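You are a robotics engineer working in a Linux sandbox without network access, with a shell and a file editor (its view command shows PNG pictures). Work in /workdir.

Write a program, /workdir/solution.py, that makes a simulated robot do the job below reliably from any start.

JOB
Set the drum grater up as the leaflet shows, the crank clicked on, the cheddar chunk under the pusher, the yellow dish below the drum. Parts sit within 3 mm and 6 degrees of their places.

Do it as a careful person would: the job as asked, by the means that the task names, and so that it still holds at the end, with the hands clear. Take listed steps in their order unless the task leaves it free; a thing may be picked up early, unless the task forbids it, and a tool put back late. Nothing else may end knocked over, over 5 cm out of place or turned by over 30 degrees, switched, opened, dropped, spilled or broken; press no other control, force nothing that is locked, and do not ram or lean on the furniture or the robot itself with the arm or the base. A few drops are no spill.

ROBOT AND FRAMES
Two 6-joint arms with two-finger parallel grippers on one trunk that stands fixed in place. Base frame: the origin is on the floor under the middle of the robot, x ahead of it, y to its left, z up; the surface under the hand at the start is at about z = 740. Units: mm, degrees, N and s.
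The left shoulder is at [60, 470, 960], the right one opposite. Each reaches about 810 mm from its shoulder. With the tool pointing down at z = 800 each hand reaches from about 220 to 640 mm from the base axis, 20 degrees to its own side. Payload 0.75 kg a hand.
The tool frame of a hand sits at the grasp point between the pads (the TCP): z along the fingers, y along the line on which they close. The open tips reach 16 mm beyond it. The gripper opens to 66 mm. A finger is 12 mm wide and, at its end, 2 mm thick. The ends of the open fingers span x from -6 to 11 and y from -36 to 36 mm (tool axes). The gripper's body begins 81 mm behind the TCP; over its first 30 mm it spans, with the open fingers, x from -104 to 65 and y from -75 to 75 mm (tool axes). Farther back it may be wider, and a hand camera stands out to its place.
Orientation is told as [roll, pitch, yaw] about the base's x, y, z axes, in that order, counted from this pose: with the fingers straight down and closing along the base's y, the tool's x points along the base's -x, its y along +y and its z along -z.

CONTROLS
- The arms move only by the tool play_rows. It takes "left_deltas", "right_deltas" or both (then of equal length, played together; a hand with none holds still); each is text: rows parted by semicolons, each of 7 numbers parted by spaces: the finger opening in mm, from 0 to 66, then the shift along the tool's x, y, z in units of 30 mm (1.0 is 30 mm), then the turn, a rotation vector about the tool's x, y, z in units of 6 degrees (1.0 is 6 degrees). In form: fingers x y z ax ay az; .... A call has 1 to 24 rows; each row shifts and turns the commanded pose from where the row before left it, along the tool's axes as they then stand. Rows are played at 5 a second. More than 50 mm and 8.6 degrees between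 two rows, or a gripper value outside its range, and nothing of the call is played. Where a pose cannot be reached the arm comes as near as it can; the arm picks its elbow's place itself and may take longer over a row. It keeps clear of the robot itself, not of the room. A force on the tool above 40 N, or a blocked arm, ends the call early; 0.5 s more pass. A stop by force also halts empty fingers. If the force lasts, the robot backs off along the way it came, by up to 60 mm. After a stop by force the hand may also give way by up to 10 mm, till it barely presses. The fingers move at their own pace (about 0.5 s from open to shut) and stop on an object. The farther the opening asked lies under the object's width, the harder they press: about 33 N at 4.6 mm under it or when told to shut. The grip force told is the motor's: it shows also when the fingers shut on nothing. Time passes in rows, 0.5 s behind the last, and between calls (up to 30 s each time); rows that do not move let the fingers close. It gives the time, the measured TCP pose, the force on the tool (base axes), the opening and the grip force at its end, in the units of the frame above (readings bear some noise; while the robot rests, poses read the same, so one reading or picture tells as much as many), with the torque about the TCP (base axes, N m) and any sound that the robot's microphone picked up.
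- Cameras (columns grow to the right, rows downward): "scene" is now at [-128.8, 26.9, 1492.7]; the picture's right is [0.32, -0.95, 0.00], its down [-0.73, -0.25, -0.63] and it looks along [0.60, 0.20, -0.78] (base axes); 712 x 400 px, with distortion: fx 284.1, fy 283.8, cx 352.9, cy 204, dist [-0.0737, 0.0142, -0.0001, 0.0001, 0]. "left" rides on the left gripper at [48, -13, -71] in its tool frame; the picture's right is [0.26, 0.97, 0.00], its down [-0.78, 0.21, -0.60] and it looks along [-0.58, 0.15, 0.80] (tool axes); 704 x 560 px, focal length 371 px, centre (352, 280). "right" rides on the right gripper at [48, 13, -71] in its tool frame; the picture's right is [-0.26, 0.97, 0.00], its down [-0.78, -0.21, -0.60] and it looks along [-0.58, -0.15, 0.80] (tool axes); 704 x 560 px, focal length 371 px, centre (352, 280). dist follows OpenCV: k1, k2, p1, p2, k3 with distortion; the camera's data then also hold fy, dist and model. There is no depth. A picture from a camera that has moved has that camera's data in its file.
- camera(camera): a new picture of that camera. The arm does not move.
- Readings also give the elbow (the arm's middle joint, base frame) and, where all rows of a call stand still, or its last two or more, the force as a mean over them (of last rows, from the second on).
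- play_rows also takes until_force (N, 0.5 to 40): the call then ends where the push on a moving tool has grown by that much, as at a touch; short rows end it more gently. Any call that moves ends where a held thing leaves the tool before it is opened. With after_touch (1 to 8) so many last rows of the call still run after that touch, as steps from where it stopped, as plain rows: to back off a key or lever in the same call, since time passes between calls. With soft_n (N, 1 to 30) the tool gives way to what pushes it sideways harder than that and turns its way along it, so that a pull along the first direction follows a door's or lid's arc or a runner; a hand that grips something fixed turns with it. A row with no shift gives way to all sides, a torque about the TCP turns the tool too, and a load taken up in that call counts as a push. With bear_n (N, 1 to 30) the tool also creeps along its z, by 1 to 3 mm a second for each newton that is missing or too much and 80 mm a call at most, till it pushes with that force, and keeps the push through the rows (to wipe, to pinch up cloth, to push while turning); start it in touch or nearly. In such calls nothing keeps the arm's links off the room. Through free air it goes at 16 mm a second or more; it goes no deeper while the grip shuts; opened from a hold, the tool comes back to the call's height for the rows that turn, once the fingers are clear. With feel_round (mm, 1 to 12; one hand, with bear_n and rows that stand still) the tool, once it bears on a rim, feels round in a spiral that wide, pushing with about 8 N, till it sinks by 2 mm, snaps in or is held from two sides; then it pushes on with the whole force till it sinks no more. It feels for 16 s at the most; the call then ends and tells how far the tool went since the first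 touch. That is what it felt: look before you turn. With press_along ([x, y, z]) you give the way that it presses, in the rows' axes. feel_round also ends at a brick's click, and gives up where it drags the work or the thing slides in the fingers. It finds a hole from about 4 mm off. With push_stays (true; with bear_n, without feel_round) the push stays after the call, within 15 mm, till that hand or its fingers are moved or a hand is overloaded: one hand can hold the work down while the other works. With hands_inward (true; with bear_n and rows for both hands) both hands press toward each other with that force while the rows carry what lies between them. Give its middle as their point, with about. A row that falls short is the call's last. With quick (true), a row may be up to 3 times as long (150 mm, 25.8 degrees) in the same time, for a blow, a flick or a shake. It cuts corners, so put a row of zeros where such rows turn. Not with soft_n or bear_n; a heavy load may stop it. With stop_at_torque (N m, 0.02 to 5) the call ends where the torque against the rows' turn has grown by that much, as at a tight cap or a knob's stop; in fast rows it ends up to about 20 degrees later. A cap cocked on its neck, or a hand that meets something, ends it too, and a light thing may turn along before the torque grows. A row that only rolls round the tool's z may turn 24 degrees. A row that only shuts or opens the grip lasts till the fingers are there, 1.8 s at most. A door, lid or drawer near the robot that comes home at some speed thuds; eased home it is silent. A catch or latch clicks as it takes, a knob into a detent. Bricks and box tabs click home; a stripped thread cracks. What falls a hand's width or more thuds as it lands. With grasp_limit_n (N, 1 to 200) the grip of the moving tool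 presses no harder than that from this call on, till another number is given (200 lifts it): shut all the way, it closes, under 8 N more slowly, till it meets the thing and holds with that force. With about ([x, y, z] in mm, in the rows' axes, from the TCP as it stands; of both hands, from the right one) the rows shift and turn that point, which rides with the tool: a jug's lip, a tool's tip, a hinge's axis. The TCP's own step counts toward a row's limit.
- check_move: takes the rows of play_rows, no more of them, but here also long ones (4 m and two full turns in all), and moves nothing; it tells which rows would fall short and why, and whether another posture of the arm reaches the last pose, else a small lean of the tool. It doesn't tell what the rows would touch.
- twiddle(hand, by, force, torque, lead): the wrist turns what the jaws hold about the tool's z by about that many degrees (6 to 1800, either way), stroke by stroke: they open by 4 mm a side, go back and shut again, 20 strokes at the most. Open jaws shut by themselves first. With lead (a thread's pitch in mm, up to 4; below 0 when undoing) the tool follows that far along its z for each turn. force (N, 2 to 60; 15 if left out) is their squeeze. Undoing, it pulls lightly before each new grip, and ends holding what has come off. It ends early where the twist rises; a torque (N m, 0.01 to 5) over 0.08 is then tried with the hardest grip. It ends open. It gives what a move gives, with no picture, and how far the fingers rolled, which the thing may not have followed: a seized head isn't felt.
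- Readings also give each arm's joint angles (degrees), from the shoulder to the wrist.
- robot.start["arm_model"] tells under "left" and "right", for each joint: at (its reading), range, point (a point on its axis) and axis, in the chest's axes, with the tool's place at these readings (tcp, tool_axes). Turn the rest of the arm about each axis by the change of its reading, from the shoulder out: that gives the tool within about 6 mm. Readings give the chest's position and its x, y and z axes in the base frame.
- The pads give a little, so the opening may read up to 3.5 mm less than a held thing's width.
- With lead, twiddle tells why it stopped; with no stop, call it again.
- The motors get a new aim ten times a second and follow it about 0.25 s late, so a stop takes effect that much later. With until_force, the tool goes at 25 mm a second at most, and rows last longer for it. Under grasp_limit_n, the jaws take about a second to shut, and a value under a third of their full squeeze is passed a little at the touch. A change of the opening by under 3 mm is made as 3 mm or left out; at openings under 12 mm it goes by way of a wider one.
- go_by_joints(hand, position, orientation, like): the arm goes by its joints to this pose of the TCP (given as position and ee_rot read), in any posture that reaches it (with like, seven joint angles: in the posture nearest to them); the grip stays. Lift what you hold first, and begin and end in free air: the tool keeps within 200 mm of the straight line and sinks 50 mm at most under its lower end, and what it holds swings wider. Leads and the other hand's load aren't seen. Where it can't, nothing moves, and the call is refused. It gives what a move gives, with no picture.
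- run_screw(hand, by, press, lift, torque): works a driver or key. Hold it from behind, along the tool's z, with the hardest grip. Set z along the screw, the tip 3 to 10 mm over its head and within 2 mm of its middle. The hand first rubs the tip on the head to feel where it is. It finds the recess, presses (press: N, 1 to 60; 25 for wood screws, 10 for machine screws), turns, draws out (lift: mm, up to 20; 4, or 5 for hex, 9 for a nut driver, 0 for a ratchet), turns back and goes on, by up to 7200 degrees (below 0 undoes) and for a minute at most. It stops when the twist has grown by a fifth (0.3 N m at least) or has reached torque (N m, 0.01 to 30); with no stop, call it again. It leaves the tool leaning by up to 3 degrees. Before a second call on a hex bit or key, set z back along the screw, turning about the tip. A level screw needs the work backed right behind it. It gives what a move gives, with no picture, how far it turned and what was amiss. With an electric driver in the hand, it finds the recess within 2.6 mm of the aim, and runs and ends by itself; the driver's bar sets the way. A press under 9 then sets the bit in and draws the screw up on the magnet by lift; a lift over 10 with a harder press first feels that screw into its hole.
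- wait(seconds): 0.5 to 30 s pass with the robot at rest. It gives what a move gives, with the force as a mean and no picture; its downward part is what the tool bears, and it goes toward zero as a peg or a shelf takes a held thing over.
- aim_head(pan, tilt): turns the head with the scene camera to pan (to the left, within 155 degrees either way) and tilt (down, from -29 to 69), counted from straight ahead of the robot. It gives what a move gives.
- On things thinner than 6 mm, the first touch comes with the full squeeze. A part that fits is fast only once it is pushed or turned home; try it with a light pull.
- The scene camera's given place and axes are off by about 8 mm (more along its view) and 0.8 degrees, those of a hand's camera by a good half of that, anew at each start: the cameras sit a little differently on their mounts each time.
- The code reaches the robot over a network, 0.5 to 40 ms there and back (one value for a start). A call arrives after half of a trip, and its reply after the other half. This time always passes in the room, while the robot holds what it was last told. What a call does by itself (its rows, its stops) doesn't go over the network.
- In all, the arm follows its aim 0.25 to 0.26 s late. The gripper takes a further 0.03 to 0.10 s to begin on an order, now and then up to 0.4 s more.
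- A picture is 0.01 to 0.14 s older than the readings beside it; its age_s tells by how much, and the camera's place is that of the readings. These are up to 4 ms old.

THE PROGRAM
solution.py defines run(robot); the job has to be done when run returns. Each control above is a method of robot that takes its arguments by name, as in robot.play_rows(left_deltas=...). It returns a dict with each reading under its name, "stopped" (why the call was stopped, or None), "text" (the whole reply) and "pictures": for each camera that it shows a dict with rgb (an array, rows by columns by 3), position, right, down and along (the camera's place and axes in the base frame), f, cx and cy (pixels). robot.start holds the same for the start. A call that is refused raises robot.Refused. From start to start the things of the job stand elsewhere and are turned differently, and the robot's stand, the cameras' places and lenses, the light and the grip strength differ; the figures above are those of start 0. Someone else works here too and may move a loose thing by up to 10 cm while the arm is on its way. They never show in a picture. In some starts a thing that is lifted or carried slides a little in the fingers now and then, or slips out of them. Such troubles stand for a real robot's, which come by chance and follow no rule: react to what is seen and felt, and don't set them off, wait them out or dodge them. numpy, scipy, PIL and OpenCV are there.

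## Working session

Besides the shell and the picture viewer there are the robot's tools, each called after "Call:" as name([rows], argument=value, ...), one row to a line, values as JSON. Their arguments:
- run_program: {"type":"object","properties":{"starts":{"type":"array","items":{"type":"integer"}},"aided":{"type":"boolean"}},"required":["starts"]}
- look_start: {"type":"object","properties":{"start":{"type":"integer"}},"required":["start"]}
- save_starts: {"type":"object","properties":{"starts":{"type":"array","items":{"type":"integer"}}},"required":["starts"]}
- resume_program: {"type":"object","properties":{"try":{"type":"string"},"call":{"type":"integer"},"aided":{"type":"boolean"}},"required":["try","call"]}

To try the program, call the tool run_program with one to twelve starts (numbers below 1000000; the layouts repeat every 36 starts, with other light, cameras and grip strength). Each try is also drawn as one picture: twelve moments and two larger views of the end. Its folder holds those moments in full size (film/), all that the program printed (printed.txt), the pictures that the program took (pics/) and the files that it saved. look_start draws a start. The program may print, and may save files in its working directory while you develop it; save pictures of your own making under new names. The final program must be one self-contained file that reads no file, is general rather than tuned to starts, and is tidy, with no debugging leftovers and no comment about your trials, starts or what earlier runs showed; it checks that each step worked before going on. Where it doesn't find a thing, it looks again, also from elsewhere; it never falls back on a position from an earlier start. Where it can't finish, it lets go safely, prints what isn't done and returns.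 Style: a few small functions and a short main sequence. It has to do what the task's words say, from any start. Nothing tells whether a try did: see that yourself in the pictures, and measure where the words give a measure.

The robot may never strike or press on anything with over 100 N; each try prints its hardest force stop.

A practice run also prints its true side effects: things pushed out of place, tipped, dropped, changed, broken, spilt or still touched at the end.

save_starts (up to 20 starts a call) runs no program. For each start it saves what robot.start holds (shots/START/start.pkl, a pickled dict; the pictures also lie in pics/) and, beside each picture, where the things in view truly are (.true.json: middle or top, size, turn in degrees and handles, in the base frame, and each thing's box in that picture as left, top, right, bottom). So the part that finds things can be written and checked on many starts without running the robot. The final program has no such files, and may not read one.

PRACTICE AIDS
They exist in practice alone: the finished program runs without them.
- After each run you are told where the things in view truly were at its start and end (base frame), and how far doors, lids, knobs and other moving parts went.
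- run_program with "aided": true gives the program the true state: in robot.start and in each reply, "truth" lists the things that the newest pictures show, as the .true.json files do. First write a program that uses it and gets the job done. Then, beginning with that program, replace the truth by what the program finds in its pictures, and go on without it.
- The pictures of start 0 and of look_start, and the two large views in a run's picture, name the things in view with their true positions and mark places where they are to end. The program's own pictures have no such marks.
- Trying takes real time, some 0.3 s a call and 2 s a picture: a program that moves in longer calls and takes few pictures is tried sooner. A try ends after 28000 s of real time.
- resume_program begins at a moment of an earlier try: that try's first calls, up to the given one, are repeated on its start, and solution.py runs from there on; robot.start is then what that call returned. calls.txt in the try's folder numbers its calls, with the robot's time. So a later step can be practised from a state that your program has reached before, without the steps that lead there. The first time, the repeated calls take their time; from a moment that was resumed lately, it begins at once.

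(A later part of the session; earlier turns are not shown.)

```bash
cd /workdir && ls && wc -l src/* dev/* && cat src/a_geometry.py src/b_shapes.py src/c_parts.py
```

```text
D.pkl
OB.pkl
W.pkl
__pycache__
ba.py
build.sh
dev
devarm.py
devlib.py
devmesh.py
devmodels.py
dry.py
fing.py
fitdev.py
kin.py
lib.py
mkworlds.py
old
ov.py
par.json
pics
runs
say.py
shots
show.py
solution.py
src
start0
sv.pkl
t.py
t2.py
tab.py
up.py
v
   154 src/a_geometry.py
    97 src/b_shapes.py
   146 src/c_parts.py
    86 src/d_belief.py
   151 src/e_vision.py
   217 src/f_world.py
   234 src/g_finding.py
   242 src/h_plan.py
   103 src/i_rig.py
    43 src/j_survey.py
   232 src/k_skills.py
   122 src/l_site.py
   143 src/m_steps.py
    46 dev/common.py
    11 dev/e1.py
    26 dev/e2.py
    11 dev/e3.py
     4 dev/e4.py
    50 dev/exp.py
    13 dev/survey.py
  2131 total
"""Assembles the drum grater in the leaflet's order.

The parts are found by fitting their shapes to the pictures. One Kalman filter holds their poses together with the errors
of the arms and cameras, so that every picture also calibrates the robot. Lengths are in mm, angles in degrees.
"""
from contextlib import suppress
from copy import deepcopy
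from dataclasses import dataclass, field, replace
from functools import cache, cached_property

import cv2
import numpy as np
from numpy.linalg import inv, norm, solve
from scipy.ndimage import distance_transform_edt
from scipy.spatial import ConvexHull, cKDTree
from scipy.spatial.distance import cdist
from scipy.spatial.transform import Rotation

TABLE = 740.0
OPEN = 66.0
SIDES = {"left": 1, "right": -1}
RANDOM = np.random.default_rng(0)


class Trouble(Exception):
    """A step did not go as planned."""


class Stuck(Trouble):
    """No plan was found for a step."""


# ---------------------------------------------------------------------------------------------------------------- poses

def se3(twist):
    """Pose from a shift and a rotation vector; like the helpers below, it also takes arrays of them."""
    twist = np.asarray(twist, float)
    flat = twist.reshape(-1, 6)
    poses = np.tile(np.eye(4), (len(flat), 1, 1))
    poses[:, :3, :3] = Rotation.from_rotvec(flat[:, 3:], degrees=True).as_matrix()
    poses[:, :3, 3] = flat[:, :3]
    return poses.reshape(twist.shape[:-1] + (4, 4))


def log6(pose):
    turns = Rotation.from_matrix(pose[..., :3, :3].reshape(-1, 3, 3)).as_rotvec(degrees=True)
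    return np.concatenate([pose[..., :3, 3], turns.reshape(pose.shape[:-2] + (3,))], -1)


def shift(x=0, y=0, z=0):
    return se3(np.stack(np.broadcast_arrays(x, y, z, 0, 0, 0), -1))


def turn(x=0, y=0, z=0):
    return se3(np.stack(np.broadcast_arrays(0, 0, 0, x, y, z), -1))


def axes(x, y, z, origin=(0, 0, 0)):
    """Pose with the given axes."""
    pose = shift(*origin)
    pose[:3, :3] = Rotation.from_matrix(np.column_stack([x, y, z])).as_matrix()
    return pose


def placed(pose, points):
    return points @ np.swapaxes(pose[..., :3, :3], -1, -2) + pose[..., None, :3, 3]


def unit(vectors):
    return vectors / (norm(vectors, axis=-1, keepdims=True) + 1e-12)


def grid(xs, ys, zs):
    return np.stack(np.meshgrid(xs, ys, zs, indexing="ij"), -1).reshape(-1, 3).astype(float)


def adjoint(pose):
    """Carries a small twist out of the pose's frame."""
    rotation = pose[:3, :3]
    return np.block([[rotation, np.cross(np.eye(3), np.radians(pose[:3, 3])) @ rotation], [np.zeros((3, 3)), rotation]])


def between(start, end, shares):
    """Poses at these shares of the straight way from start to end."""
    return start @ se3(np.multiply.outer(shares, log6(inv(start) @ end)))


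def apart(a, b):
    """Distance and angle between poses."""
    twist = log6(inv(a) @ b)
    return norm(twist[..., :3], axis=-1), norm(twist[..., 3:], axis=-1)


# ----------------------------------------------------------------------------------------------------------- kinematics

SHOULDERS = {side: shift(60, 470 * sign, 960) for side, sign in SIDES.items()}
LINKS = np.array([shift(), shift(), shift(60, 0, 300) @ turn(y=-90), shift(300), shift(), shift()])
JOINT_AXES = np.eye(6)[[5, 4, 4, 3, 4, 3]]
FLANGE = shift(200) @ turn(y=90)
JOINT_LIMITS = np.array([[-120, -80, 18, -160, 10, -171], [120, 68, 170, 160, 122, 171]])
MOUNTS = {side: axes([0.2558 * s, 0.9667, 0], [-0.7757, 0.2051 * s, -0.5968], [-0.5769, 0.1529 * s, 0.8024],
                     [48, -12.7 * s, -71]) for side, s in SIDES.items()}


def joint_steps(q):
    """Pose of each link in the one before it."""
    return LINKS @ se3(np.asarray(q)[..., None] * JOINT_AXES)


def link_poses(q):
    """Poses of the six links in the shoulder's frame."""
    poses = joint_steps(q)
    for joint in range(1, 6):
        poses[..., joint, :, :] = poses[..., joint - 1, :, :] @ poses[..., joint, :, :]
    return poses


def forward(q):
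    return link_poses(q)[..., 5, :, :] @ FLANGE


def inverse(tool):
    """Joint angles for a tool pose in the shoulder's frame; out of reach, the elbow comes out past its limit."""
    hand = tool @ inv(FLANGE)
    x, y, z = np.moveaxis(hand[..., :3, 3], -1, 0)
    upper, fore = np.hypot(60, 300), 300
    span = np.clip(norm(hand[..., :3, 3], axis=-1), 30, upper + fore - 1e-3)
    waist, rise = np.degrees(np.arctan2(y, x)), np.degrees(np.arctan2(z, np.hypot(x, y)))
    lift = np.degrees(np.arccos((upper ** 2 + span ** 2 - fore ** 2) / (2 * upper * span)))
    pitch = np.degrees(np.arccos((fore ** 2 + span ** 2 - upper ** 2) / (2 * fore * span))) - rise
    shoulder = np.degrees(np.arctan2(300, 60)) - rise - lift
    w = turn(y=-pitch) @ turn(z=-waist) @ hand
    wrist = np.degrees([np.arctan2(w[..., 1, 0], -w[..., 2, 0]), np.arccos(np.clip(w[..., 0, 0], -1, 1)),
                        np.arctan2(w[..., 0, 1], w[..., 0, 2])])
    return np.stack([waist, shoulder, pitch + 90 - shoulder, *wrist], -1)


def joint_room(q):
    """Degrees left to the nearest joint limit."""
    return np.minimum(q - JOINT_LIMITS[0], JOINT_LIMITS[1] - q).min(-1)


def torques(q, force, point):
    """Torque about each joint from a force at a point that is given in the tool's frame."""
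    links = link_poses(q)
    joint_axes = np.einsum("jab,jb->ja", links[:, :3, :3], JOINT_AXES[:, 3:])
    return np.cross(joint_axes, placed(links[5] @ FLANGE, np.array([point])) - links[:, :3, 3]) @ force


def borne(q):
    """What the joints have to be told to bear the hand's weight at these angles."""
    return q + torques(q, [0, 0, 1], [-10, 0, -130]) * [0, 0.0024, 0.0019, 0.0083, 0.0034, 0.012]


# --------------------------------------------------------------------------------------------------------------- shapes

def skin(rings):
    """Triangles that join each ring of corners to the next."""
    a, b = rings, np.roll(rings, -1, 1)
    return np.concatenate([np.stack([a[:-1], b[:-1], b[1:]], 2), np.stack([a[:-1], b[1:], a[1:]], 2)]).reshape(-1, 3, 3)


def loft(sections, pose=np.eye(4), steps=4):
    """Solid whose sections are rounded boxes: half length, half width, corner radius, height."""
    angle = np.concatenate([np.linspace(quarter, quarter + 1, steps) for quarter in range(4)]) * np.pi / 2
    sx, sy = np.repeat([1, -1, -1, 1], steps), np.repeat([1, 1, -1, -1], steps)
    rings = [np.c_[sx * (x - r) + r * np.cos(angle), sy * (y - r) + r * np.sin(angle), 0 * angle + z]
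             for x, y, r, z in sections]
    return skin(placed(pose, np.array(rings)))


def lathe(profile, pose=np.eye(4), steps=9):
    return loft([(r, r, r, z) for r, z in profile], pose, steps)


def block(x, y, r, bottom, top, pose=np.eye(4), steps=4):
    return loft([(0, 0, 0, bottom), (x, y, r, bottom), (x, y, r, top), (0, 0, 0, top)], pose, steps)


class Shape:
    """Coloured solids, with the edges between their faces and points spread over their surface."""

    def __init__(self, *solids):
        faces = np.concatenate([triangles for _, triangles in solids])
        owner = np.repeat(np.arange(len(solids)), [len(triangles) for _, triangles in solids])
        normals = np.cross(faces[:, 1] - faces[:, 0], faces[:, 2] - faces[:, 0])
        keep = norm(normals, axis=1) > 1e-4
        self.faces, self.normals, self.owner = faces[keep], unit(normals[keep]), owner[keep]
        self.colours = np.array([colour for colour, _ in solids])[self.owner]
        self.corners = np.unique(self.faces.reshape(-1, 3).round(3), axis=0)
        self.centre = (self.corners.min(0) + self.corners.max(0)) / 2
        self.radius = norm(self.corners - self.centre, axis=1).max()

    @cached_property
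    def edges(self):
        """Both ends of each edge, the two faces that meet there, and whether they make a crease."""
        sides = {(owner, *face[k], *face[k - 2]): index
                 for index, (owner, face) in enumerate(zip(self.owner, self.faces.round(3).tolist())) for k in range(3)}
        pairs = [(key[1:], (index, sides.get((key[0], *key[4:], *key[1:4]), index))) for key, index in sides.items()]
        ends, faces = np.array([p[0] for p in pairs]).reshape(-1, 2, 3), np.array([p[1] for p in pairs])
        flatness = (self.normals[faces[:, 0]] * self.normals[faces[:, 1]]).sum(1)
        keep = (faces[:, 0] < faces[:, 1]) & (flatness < 0.9999)
        return ends[keep], faces[keep], flatness[keep] < 0.8

    @cached_property
    def surface(self):
        """Points about 3 mm apart, and the face that each lies on."""
        points, owners = [], []
        for index, face in enumerate(self.faces):
            shares = np.linspace(0, 1, int(norm(face - face[[1, 2, 0]], axis=1).max() / 2.5) + 2)
            u, v = (grid[np.add.outer(shares, shares) <= 1.001] for grid in np.meshgrid(shares, shares))
            points.append(np.c_[u, v, 1 - u - v] @ face)
            owners.append(np.full(len(u), index))
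        points, owners = np.concatenate(points), np.concatenate(owners)
        order = RANDOM.permutation(len(points))
        keep = RANDOM.permutation(order[np.unique(np.floor(points[order] / 3), axis=0, return_index=True)[1]])
        return points[keep], owners[keep]


def fingers(gap, margin=0.0):
    """The two fingers in the tool's frame."""
    sections = np.array([(-25, 22, 6.4, 36, -68), (-25, 21.8, 6.4, 30, -50), (-14.4, 15.5, 3.45, 17.6, -20),
                         (-1.7, 8.25, 0, 1.73, 16.2)]) + margin * np.array([-1, 1, -1, 1, 1])
    rings = np.array([[[x1, y0, z], [x1, y1, z], [x0, y1, z], [x0, y0, z]] for x0, x1, y0, y1, z in sections])
    finger = skin(np.concatenate([rings[:1, [0] * 4], rings, rings[-1:, [0] * 4]])) + [0, gap / 2, 0]
    return Shape(("black", finger), ("black", (finger * [1, -1, 1])[:, ::-1]))


FINGER_BALLS = np.array([(x, y, z, r) for xs, y, z, r in [
    ((0.5, 6), 1, 14.5, 1.8), ((-1, 7), 2.6, 8, 2.8), ((-3, 7), 5.2, 0, 4.2), ((-5, 7.5), 7.8, -10, 5.8),
    ((-7.5, 8.5), 11, -22, 7.8), ((-10, 9), 15, -37, 10.3), ((-13, 11), 19, -55, 13), ((-10, 10), 20, -73, 13)] for x in xs])
PALM_BALLS = np.array([(0, y, -98, 25) for y in (-56, -28, 0, 28, 56)] + [(0, 0, z, 36) for z in (-130, -165, -200)]
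                      + [(-78, 0, -122, 35), (-45, 0, -130, 27), (48, -12, -88, 21), (48, 12, -88, 21)], float)
BALL_RADII = np.r_[FINGER_BALLS[:, 3], FINGER_BALLS[:, 3], PALM_BALLS[:, 3], [33] * 6, [45] * 5]


def hand_balls(gap):
    """Centres of balls that fill the hand, in the tool's frame."""
    finger = FINGER_BALLS[:, :3] + np.multiply.outer(gap, [0, 0.5, 0])[..., None, :]
    palm = np.broadcast_to(PALM_BALLS[:, :3], finger.shape[:-2] + (len(PALM_BALLS), 3))
    return np.concatenate([finger, finger * [1, -1, 1], palm], -2)


def arm_balls(q, gap):
    """Centres of balls that fill the hand and the arm, in the shoulder's frame."""
    links = link_poses(q)
    return np.concatenate([placed(links[..., 5, :, :] @ FLANGE, hand_balls(gap)),
                           placed(links[..., 2, :, :], np.outer(np.arange(6), [50, 0, 0])),
                           placed(links[..., 1, :, :], np.outer(np.arange(1, 6), [0, 0, 58]))], -2)


# ---------------------------------------------------------------------------------------------------------------- parts

SHAPES = {
    "base": Shape(
        ("teal", block(100, 52, 29.8, 0, 15.8, steps=7)),
        ("teal", lathe([(40, 15.8), (40, 19), (36.6, 19), (36.6, 15.8)], shift(-50))),
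        ("teal", loft([(22.1, 20.2, 3.6, 15.8), (22.1, 20.2, 3.6, 40), (15.2, 13.2, 0, 40), (15.2, 13.2, 0, 15.8)],
                      shift(40)))),
    "housing": Shape(
        ("teal", lathe([(28.4, -40), (32.9, -40), (32.9, 40), (8.4, 40), (8.4, 36), (28.4, 36), (28.4, -40)],
                       shift(z=55) @ turn(y=90))),
        ("teal", loft([(24.8, 20.8, 2.7, 77), (24.8, 20.8, 2.7, 101), (20.9, 16.8, 0, 101), (20.9, 16.8, 0, 77)])),
        ("teal", loft([(0, 0, 0, 21), (15.3, 13.3, 0, 21), (15.3, 13.3, 0, 0), (20.8, 19, 2.6, 0), (20.8, 19, 2.6, 31)]))),
    "dish": Shape(("yellow", lathe([(0, 0), (34.1, 0), (43.1, 43), (41.7, 43), (32.3, 4.7), (0, 4.7)]))),
    "drum": Shape(
        ("white", lathe([(25, 14.8), (25, 0), (27.8, 0), (27.8, 14.8), (25, 14.8)])),
        ("steel", lathe([(25, 84.2), (25, 14.8), (27.8, 14.8), (27.8, 84.2)])),
        ("white", lathe([(0, 84.2), (27.9, 84.2), (27.9, 88.8), (26.2, 90.4), (0, 90.4)])),
        ("white", lathe([(7.4, 90.4), (7.4, 95.9), (0, 95.9)], steps=5)),
        ("white", block(4.7, 4.7, 0, 95.9, 110))),
    "crank": Shape(
        ("white", loft([(0, 0, 0, 15), (5.4, 5.4, 0, 15), (5.4, 5.4, 0, 0), (12.1, 12.1, 8, 0), (12.1, 12.1, 8, 18.9),
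                        (0, 0, 0, 18.9)], steps=5)),
        ("white", block(36.75, 9.1, 8.5, 0, 9, shift(41.75), steps=5)),
        ("teal", lathe([(8.35, 9), (11.4, 40.3), (8.1, 46), (0, 46)], shift(68.2), steps=6))),
    "cheddar": Shape(("orange", block(18.4, 14.2, 0, 0, 42))),
    "pusher": Shape(("white", block(20.2, 16.05, 0, 0, 56.2)), ("white", block(26, 22, 7.35, 56.2, 66))),
    "column": Shape(("white", loft([(0, 0, 0, 0), (14, 12, 0, 0), (15, 13, 0, 1), (15, 13, 0, 74), (14, 12, 0, 75),
                                    (0, 0, 0, 75)]))),
    "chute": Shape(("clear", loft([(25.55, 21.7, 0, 0), (28.5, 24.5, 3, 0), (28.5, 24.5, 3, 11.8), (24.4, 20.4, 2.7, 11.8),
                                   (24.4, 20.4, 2.7, 60), (21.2, 17.2, 0, 60), (21.2, 17.2, 0, 12.1),
                                   (25.55, 21.7, 0, 12.1), (25.55, 21.7, 0, 0)]))),
    "leaflet": Shape(("white", block(210, 0.6, 0, 0, 305, shift(z=0.3) @ turn(x=-30))),
                     ("white", block(210, 95, 0, 0, 1, shift(y=98)))),
}


@dataclass
class Pinch:
    """A place to grip: the pads' frame, the width, how far the tips reach beyond, and whether it will do for seating."""
    frame: np.ndarray
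    width: float
    tip: float
    cost: float = 0.0
    seats: bool = True


def box_pinches(x, y, heights, tip, cost=0.0):
    """Pinches across both widths of a box."""
    return [Pinch(shift(z=z) @ turn(z=angle), width, tip, cost) for z in heights for angle, width in ((90, x), (0, y))]


def round_pinches(frame, width, tip, cost=0.0, seats=True):
    return [Pinch(frame @ turn(z=angle), width, tip, cost, seats) for angle in range(0, 180, 15)]


PINCHES = {
    "base": box_pinches(44.3, 40.3, [31], 9),
    "column": box_pinches(30, 26, [18, 37.5, 57], 12),
    "housing": box_pinches(49.7, 41.6, [96], 7)[:1] + box_pinches(49.7, 41.6, [93], 9)[1:] + box_pinches(41.7, 38, [10], 8, 1),
    "drum": round_pinches(shift(z=4), 55.6, 6, 1) + [pinch for z in (30, 50, 68)
                                                      for pinch in round_pinches(shift(z=z), 55.6, 9, seats=False)],
    "crank": [Pinch(shift(z=15) @ turn(z=90), 24.2, 6), Pinch(shift(z=12), 24.2, 8),
              Pinch(shift(34, 0, 4.5) @ turn(x=90), 9, 6, seats=False), *round_pinches(shift(68.2, 0, 34), 22, 7, 0.5, False)],
    "cheddar": box_pinches(38, 30, [9, 21, 33], 9),
    "chute": box_pinches(48.9, 40.9, [30, 46], 12),
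    "pusher": box_pinches(52, 44, [61], 7) + box_pinches(40.4, 32.1, [22, 42], 10, 0.3),
    "dish": [Pinch(turn(z=angle) @ shift(0, 39.9, 33) @ turn(x=-12.8), 2, 9) for angle in range(0, 360, 20)],
}


def box_turns(height=None):
    """The turns that leave a box as it was; given its height, also those that swap its ends."""
    turns = turn(z=[0, 180])
    return turns if height is None else np.r_[turns, turns @ shift(z=height) @ turn(x=180)]


SYMMETRIES = {"base": turn(z=[0]), "housing": turn(z=[0]), "crank": turn(z=[0]), "column": box_turns(75),
              "cheddar": box_turns(42), "chute": box_turns(), "pusher": box_turns(), "drum": turn(z=[0, 90, 180, 270]),
              "dish": turn(z=np.arange(0, 360, 20)), "leaflet": turn(z=[0])}
LOOKALIKES = {"housing": turn(z=[0, 180]), "drum": turn(z=np.arange(-42, 48, 6))}


@dataclass
class Seat:
    """Where a part belongs in its host, how far it is guided on its way there, and how much play it then has."""
    host: str
    pose: np.ndarray
    depth: float
    play: tuple
    out: tuple = (0, 0, 1)
    aside: tuple = (0, 0, 0)
    spins: tuple = (0,)

    @property
    def entry(self):
        """The offset from the seat at which the free way ends."""
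        return np.multiply(self.out, self.depth + 25) + self.aside


SEATS = {
    "column": Seat("base", shift(40, 0, 16), 24, (0.15, 0.15, 0.2, 0.4, 0.4, 0.4)),
    "housing": Seat("column", shift(z=55), 20, (0.2, 0.2, 0.3, 0.6, 0.6, 0.6)),
    "drum": Seat("housing", shift(-54.4, 0, 55) @ turn(y=90), 76, (0.4, 0.4, 0.8, 0.4, 0.4, 3), out=(-1, 0, 0),
                 spins=tuple(range(0, 90, 15))),
    "crank": Seat("drum", shift(z=96), 14, (0.3, 0.3, 0.5, 1, 1, 3), spins=(0, 90, 180, 270)),
    "cheddar": Seat("housing", shift(z=83), 18, (1, 1, 0.5, 2, 3, 2)),
    "chute": Seat("housing", shift(z=89), 36, (0.4, 0.4, 0.3, 0.4, 0.4, 1)),
    "pusher": Seat("chute", shift(z=36), 24, (0.6, 0.6, 1, 1.2, 1.2, 1.2)),
    "dish": Seat("base", shift(-50, 0, 15.8), 3.5, (1.3, 1.3, 0.3, 0.4, 0.4, 3), aside=(-25, 0, 0)),
}


def seat_poses(name, seat):
    """All poses in which a part sits right in its host."""
    return (seat.pose @ turn(z=seat.spins)[:, None] @ SYMMETRIES[name]).reshape(-1, 4, 4)


def stack_on(base):
    """The poses of all parts of the finished grater."""
    poses = {"base": base}
    for name, seat in SEATS.items():
        poses[name] = poses[seat.host] @ seat.pose
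    return poses


@cache
def rests_of(name):
    """Poses, centred over the origin, in which a part lies still on a level top; the one on its foot comes first."""
    shape, found = SHAPES[name], []
    corners = shape.corners - shape.surface[0].mean(0)
    for down in np.unique(ConvexHull(corners).equations[:, :3].round(4), axis=0):
        pose = np.eye(4)
        pose[:3, :3] = Rotation.align_vectors([0, 0, -1], down)[0].as_matrix()
        feet = placed(pose, corners)
        height = -feet[:, 2].min()
        margin = -ConvexHull(feet[feet[:, 2] < 0.3 - height, :2], qhull_options="QJ").equations[:, 2].max()
        centre = placed(pose, shape.centre[None])[0]
        found.append((margin / height + 100 * (down[2] < -0.999), down, shift(-centre[0], -centre[1], -placed(pose, shape.corners)[:, 2].min()) @ pose))
    rests = []
    for steadiness, down, pose in sorted(found, key=lambda entry: -entry[0]):
        if steadiness > 0.09 and all((SYMMETRIES[name][:, :3, :3] @ down @ rest[2, :3]).min() > -0.7 for rest in rests):
            rests.append(pose)
    return np.array(rests)
```

```bash
cd /workdir && cat src/d_belief.py src/e_vision.py
```

```text
# --------------------------------------------------------------------------------------------------------------- belief

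@dataclass
class Frame:
    parent: str
    slot: slice
    rest: np.ndarray
    error: np.ndarray = field(default_factory=lambda: np.eye(4))


class Belief:
    """A tree of frames that hang from the room, with one covariance over the errors of all of them."""

    def __init__(self):
        self.frames, self.cov = {}, np.zeros((0, 0))

    def put(self, name, parent, pose, sigma):
        """Sets a frame afresh, independent of all others."""
        if name in self.frames:
            slot = self.frames[name].slot
        else:
            slot = slice(len(self.cov), len(self.cov) + 6)
            self.cov = np.pad(self.cov, (0, 6))
        self.frames[name] = Frame(parent, slot, pose)
        self.cov[slot], self.cov[:, slot] = 0, 0
        self.loosen(name, sigma)

    def loosen(self, name, sigma, axes_of=None):
        """Adds uncertainty to a frame, along its own axes or those of the pose axes_of."""
        slot = self.frames[name].slot
        carry = np.eye(6) if axes_of is None else adjoint(inv(self.pose(name)) @ axes_of)
        self.cov[slot, slot] += carry @ np.diag(np.square(sigma)) @ carry.T

    def fade(self, name, keep, sigma):
        """Forgets part of a frame's error."""
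        frame = self.frames[name]
        frame.error = se3(keep * log6(frame.error))
        self.cov[frame.slot] *= keep
        self.cov[:, frame.slot] *= keep
        self.loosen(name, np.multiply(sigma, np.sqrt(1 - keep ** 2)))

    def chain(self, name):
        """A frame's pose in the room, and how its twist depends on the errors."""
        pose, jacobian = np.eye(4), np.zeros((6, len(self.cov)))
        while name != "room":
            frame = self.frames[name]
            jacobian[:, frame.slot] = adjoint(inv(pose))
            pose, name = frame.rest @ frame.error @ pose, frame.parent
        return pose, jacobian

    def pose(self, name, seen_from="room"):
        if seen_from != "room":
            return inv(self.pose(seen_from)) @ self.pose(name)
        frame = self.frames.get(name)
        return np.eye(4) if name == "room" else self.pose(frame.parent) @ frame.rest @ frame.error

    def relative(self, name, seen_from):
        """Pose of one frame in another, with its jacobian and covariance."""
        (pose, jacobian), (origin, origin_jacobian) = self.chain(name), self.chain(seen_from)
        jacobian = jacobian - adjoint(inv(pose) @ origin) @ origin_jacobian
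        return inv(origin) @ pose, jacobian, jacobian @ self.cov @ jacobian.T

    def attach(self, name, parent):
        """Hangs a frame from another parent, leaving it where it is."""
        pose, jacobian, _ = self.relative(name, parent)
        slot = self.frames[name].slot
        self.cov[slot] = jacobian @ self.cov
        self.cov[:, slot] = self.cov @ jacobian.T
        self.frames[name] = Frame(parent, slot, pose)

    def fuse(self, jacobian, before, twist, after):
        """Takes in that a relative pose, with covariance before, has been found to be off by twist, with covariance after."""
        gain = solve(before, jacobian @ self.cov).T
        self.cov -= gain @ (before - after) @ gain.T
        self.cov = (self.cov + self.cov.T) / 2
        for frame, step in zip(self.frames.values(), se3((gain @ twist).reshape(-1, 6))):
            frame.error = frame.error @ step

    def hold_to(self, name, seen_from, pose, sigma, axes_of=None):
        """Takes in that a frame lies at this pose in another, to within sigma along its own axes or those of axes_of."""
        now, jacobian, cov = self.relative(name, seen_from)
        carry = np.eye(6) if axes_of is None else adjoint(inv(self.pose(name)) @ axes_of)
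        before = cov + carry @ np.diag(np.square(sigma)) @ carry.T
        self.fuse(jacobian, before, log6(inv(now) @ pose), 0 * before)


# --------------------------------------------------------------------------------------------------------------- vision

DIRECTIONS = 8


def edge_layers(normals):
    return np.rint(np.arctan2(normals[..., 1], normals[..., 0]) * DIRECTIONS / np.pi).astype(int) % DIRECTIONS


class Picture:
    """A picture without distortion, and what stood between its camera and the parts."""

    def __init__(self, camera, shot, joints, gaps):
        self.camera, self.joints, self.gaps = camera, joints, gaps
        rgb, self.f, self.centre = shot["rgb"], shot["f"], np.array([shot["cx"], shot["cy"]]) - 0.5
        if "dist" in shot:
            lens = np.array([[self.f, 0, self.centre[0]], [0, shot["fy"], self.centre[1]], [0, 0, 1]])
            self.f, self.centre = 1.5 * self.f, 1.5 * self.centre
            ideal = np.array([[self.f, 0, self.centre[0]], [0, self.f, self.centre[1]], [0, 0, 1]])
            size = (rgb.shape[1] * 3 // 2, rgb.shape[0] * 3 // 2)
            maps = cv2.initUndistortRectifyMap(lens, np.array(shot["dist"]), None, ideal, size, cv2.CV_32FC1)
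            rgb = cv2.remap(rgb, *maps, cv2.INTER_CUBIC)
        self.rgb, self.size = rgb, np.array(rgb.shape[1::-1])

    @cached_property
    def tones(self):
        """Brightness and two colour differences, all logarithmic."""
        logs = np.log(cv2.GaussianBlur(self.rgb.astype(np.float32), (0, 0), 0.7) + 25)
        return cv2.transform(logs, np.array([[1 / 3, 1 / 3, 1 / 3], [1, 0, -1], [-0.58, 1.16, -0.58]]))

    @cached_property
    def edge_maps(self):
        """How clearly an edge of each direction passes near each pixel, with a narrow and a wide tolerance."""
        gx, gy = (cv2.Sobel(self.tones, cv2.CV_32F, *order, scale=1 / 8) for order in ((1, 0), (0, 1)))
        xx, xy, yy = (cv2.transform(a * b, np.ones((1, 3))) for a, b in ((gx, gx), (gx, gy), (gy, gy)))
        angles = np.arange(DIRECTIONS) * np.pi / DIRECTIONS
        slopes = [np.sqrt(np.abs(xx * c * c + 2 * xy * c * s + yy * s * s))
                  for c, s in zip(np.cos(angles).tolist(), np.sin(angles).tolist())]
        edges = [np.maximum(slope - 1.5 * slopes[k - DIRECTIONS // 2] - 0.008, 0) for k, slope in enumerate(slopes)]
        edges = [edge / (edge + 0.02) for edge in edges]
        return [np.array([cv2.GaussianBlur(cv2.dilate(edge, np.ones((size, size))), (0, 0), blur) for edge in edges])
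                for size, blur in ((1, 1), (5, 2.5))]

    def project(self, points):
        return points[..., :2] / np.maximum(points[..., 2:], 5) * self.f + self.centre

    def covers(self, points):
        pixels = self.project(points)
        return (points[..., 2] > 20) & (pixels > 4).all(-1) & (pixels < self.size - 5).all(-1)

    def edge_pixels(self, view, points, directions):
        """Where edge points fall in the picture, and the edges' normals there."""
        pixels = self.project(placed(view, points))
        along = unit(self.project(placed(view, points + 0.1 * directions)) - pixels)
        return pixels, along[..., ::-1] * [-1, 1]

    def index(self, layers, pixels):
        """Where pixels lie in a flattened stack of maps of the picture's size."""
        return np.clip(np.rint(pixels), 0, self.size - 1).astype(int) @ [1, self.size[0]] + layers * self.size.prod()

    def read(self, maps, layers, pixels):
        return maps.reshape(-1, *maps.shape[3:])[self.index(layers, pixels)]

    def edge_support(self, views, points, directions, wide):
        pixels, normals = self.edge_pixels(views, points, directions)
        return self.read(self.edge_maps[wide], edge_layers(normals), pixels)

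    def nearest_edges(self, pixels, normals, reach):
        """Offset along each normal to the edge that suits best, and how clear that edge is."""
        steps = np.arange(-np.ceil(reach) - 1.5, np.ceil(reach) + 1.6, 0.5)
        lines = pixels[:, None] + normals[:, None] * steps[:, None]
        beside = (normals[:, ::-1] * [-1.5, 1.5])[:, None]
        tones = sum(cv2.remap(self.tones, (lines + k * beside).astype(np.float32), None, cv2.INTER_LINEAR,
                              borderMode=cv2.BORDER_REPLICATE) for k in (-1, 0, 1)) / 3
        slope = norm(tones[:, 3:] - tones[:, :-3], axis=2)
        before, here, after, offsets = slope[:, :-2], slope[:, 1:-1], slope[:, 2:], steps[2:-3] + 0.25
        merit = (here > before) * (here >= after) * here / (here + 0.06) * np.exp(-2 * (offsets / reach) ** 2)
        best = np.arange(len(pixels)), merit.argmax(1)
        nudge = 0.25 * (before - after)[best] / np.minimum((before - 2 * here + after)[best], -1e-6)
        return offsets[best[1]] + np.clip(nudge, -0.5, 0.5), np.clip((here[best] - 0.02) / 0.06, 0, 1) * (merit[best] > 0)


def behind_faces(points, faces):
    """Which points lie behind any of the triangles, all in the camera's frame."""
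    normals = np.cross(faces[:, 1] - faces[:, 0], faces[:, 2] - faces[:, 0])
    depths = (normals * faces[:, 0]).sum(1)
    faces, normals, depths = (a[depths < 0].astype(np.float32) for a in (faces, normals, depths))
    nearer = (points - unit(points)).astype(np.float32)
    covered = nearer @ normals.T < depths
    for k in range(3):
        covered &= nearer @ np.cross(faces[:, k - 1], faces[:, k]).T <= 0
    return covered.any(1)


def behind_balls(points, centres, radii):
    along = unit(points) @ centres.T
    return ((along > 0) & (along < norm(points, axis=1)[:, None]) & ((centres ** 2).sum(1) - along ** 2 < radii ** 2)).any(1)


def outline(shape, view, count, creases=True):
    """About count points on the edges that a camera sees of a shape at the pose view, and the edges' directions."""
    ends, faces, crease = shape.edges
    front = (shape.normals * (inv(view)[:3, 3] - shape.faces[:, 0])).sum(1) > 0
    ends = ends[(front[faces].sum(1) == 1) | (creases & crease & front[faces].any(1))]
    rays = unit(placed(view, ends))
    lengths = norm(rays[:, 1] - rays[:, 0], axis=1) + 1e-9
    marks = (np.arange(count) + 0.5) / count * lengths.sum()
    index = np.searchsorted(lengths.cumsum(), marks)
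    spans = ends[index, 1] - ends[index, 0]
    points = ends[index, 1] - spans * ((lengths.cumsum()[index] - marks) / lengths[index])[:, None]
    seen = ~behind_faces(placed(view, points), placed(view, shape.faces))
    return points[seen], unit(spans[seen])


def pixel_jacobian(picture, view, points, normals):
    """How far edge points move along their normals with a twist of their shape."""
    seen = placed(view, points)
    pull = np.c_[normals, -(normals * seen[:, :2]).sum(1) / seen[:, 2]] * picture.f / seen[:, 2:] @ view[:3, :3]
    return np.c_[pull, np.radians(np.cross(points, pull))]


def search_twist(score, cov, count=1500):
    """The twist with the best score among those that the covariance allows, by ever narrower sampling."""
    root, mean, spread = np.linalg.cholesky(cov), np.zeros(6), 1.3 * np.eye(6)
    for stage in range(7):
        draws = mean + RANDOM.standard_normal((count if stage == 0 else 400, 6)) @ spread.T
        merit = 60 * score(se3(draws @ root.T), stage < 4) - 0.5 * (draws ** 2).sum(1)
        best = draws[np.argsort(-merit)[:20]]
        mean = best[:1 if stage < 2 else 5].mean(0)
        spread = np.linalg.cholesky(0.7 * np.cov(best.T) + 0.05 * spread @ spread.T)
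    return root @ mean


def fit_edges(picture, view, points, directions, cov, twist):
    """Refines a twist till the edge points lie on edges; gives it, its covariance and the share of points that do."""
    scale = picture.f / np.median(placed(view, points)[:, 2])
    slack = np.hypot(0.45, 0.22 * scale)
    for reach in (3 + 3 * slack, 2 + 2 * slack, 1.5 + 1.5 * slack):
        now = view @ se3(twist)
        pixels, normals = picture.edge_pixels(now, points, directions)
        offsets, clarity = picture.nearest_edges(pixels, normals, reach)
        jacobian, step = pixel_jacobian(picture, now, points, normals), np.zeros(6)
        for _ in range(4):
            misses = offsets - jacobian @ step
            weighted = jacobian.T * clarity / (1 + (misses / (0.3 * reach)) ** 2) / (slack ** 2 * max(len(points) / 14, 4))
            after = inv(weighted @ jacobian + inv(cov))
            step = after @ (weighted @ offsets - solve(cov, twist))
        twist = twist + step
    return twist, after, np.mean(np.sqrt(clarity) * (np.abs(offsets - jacobian @ step) < 1.8 * slack))
```

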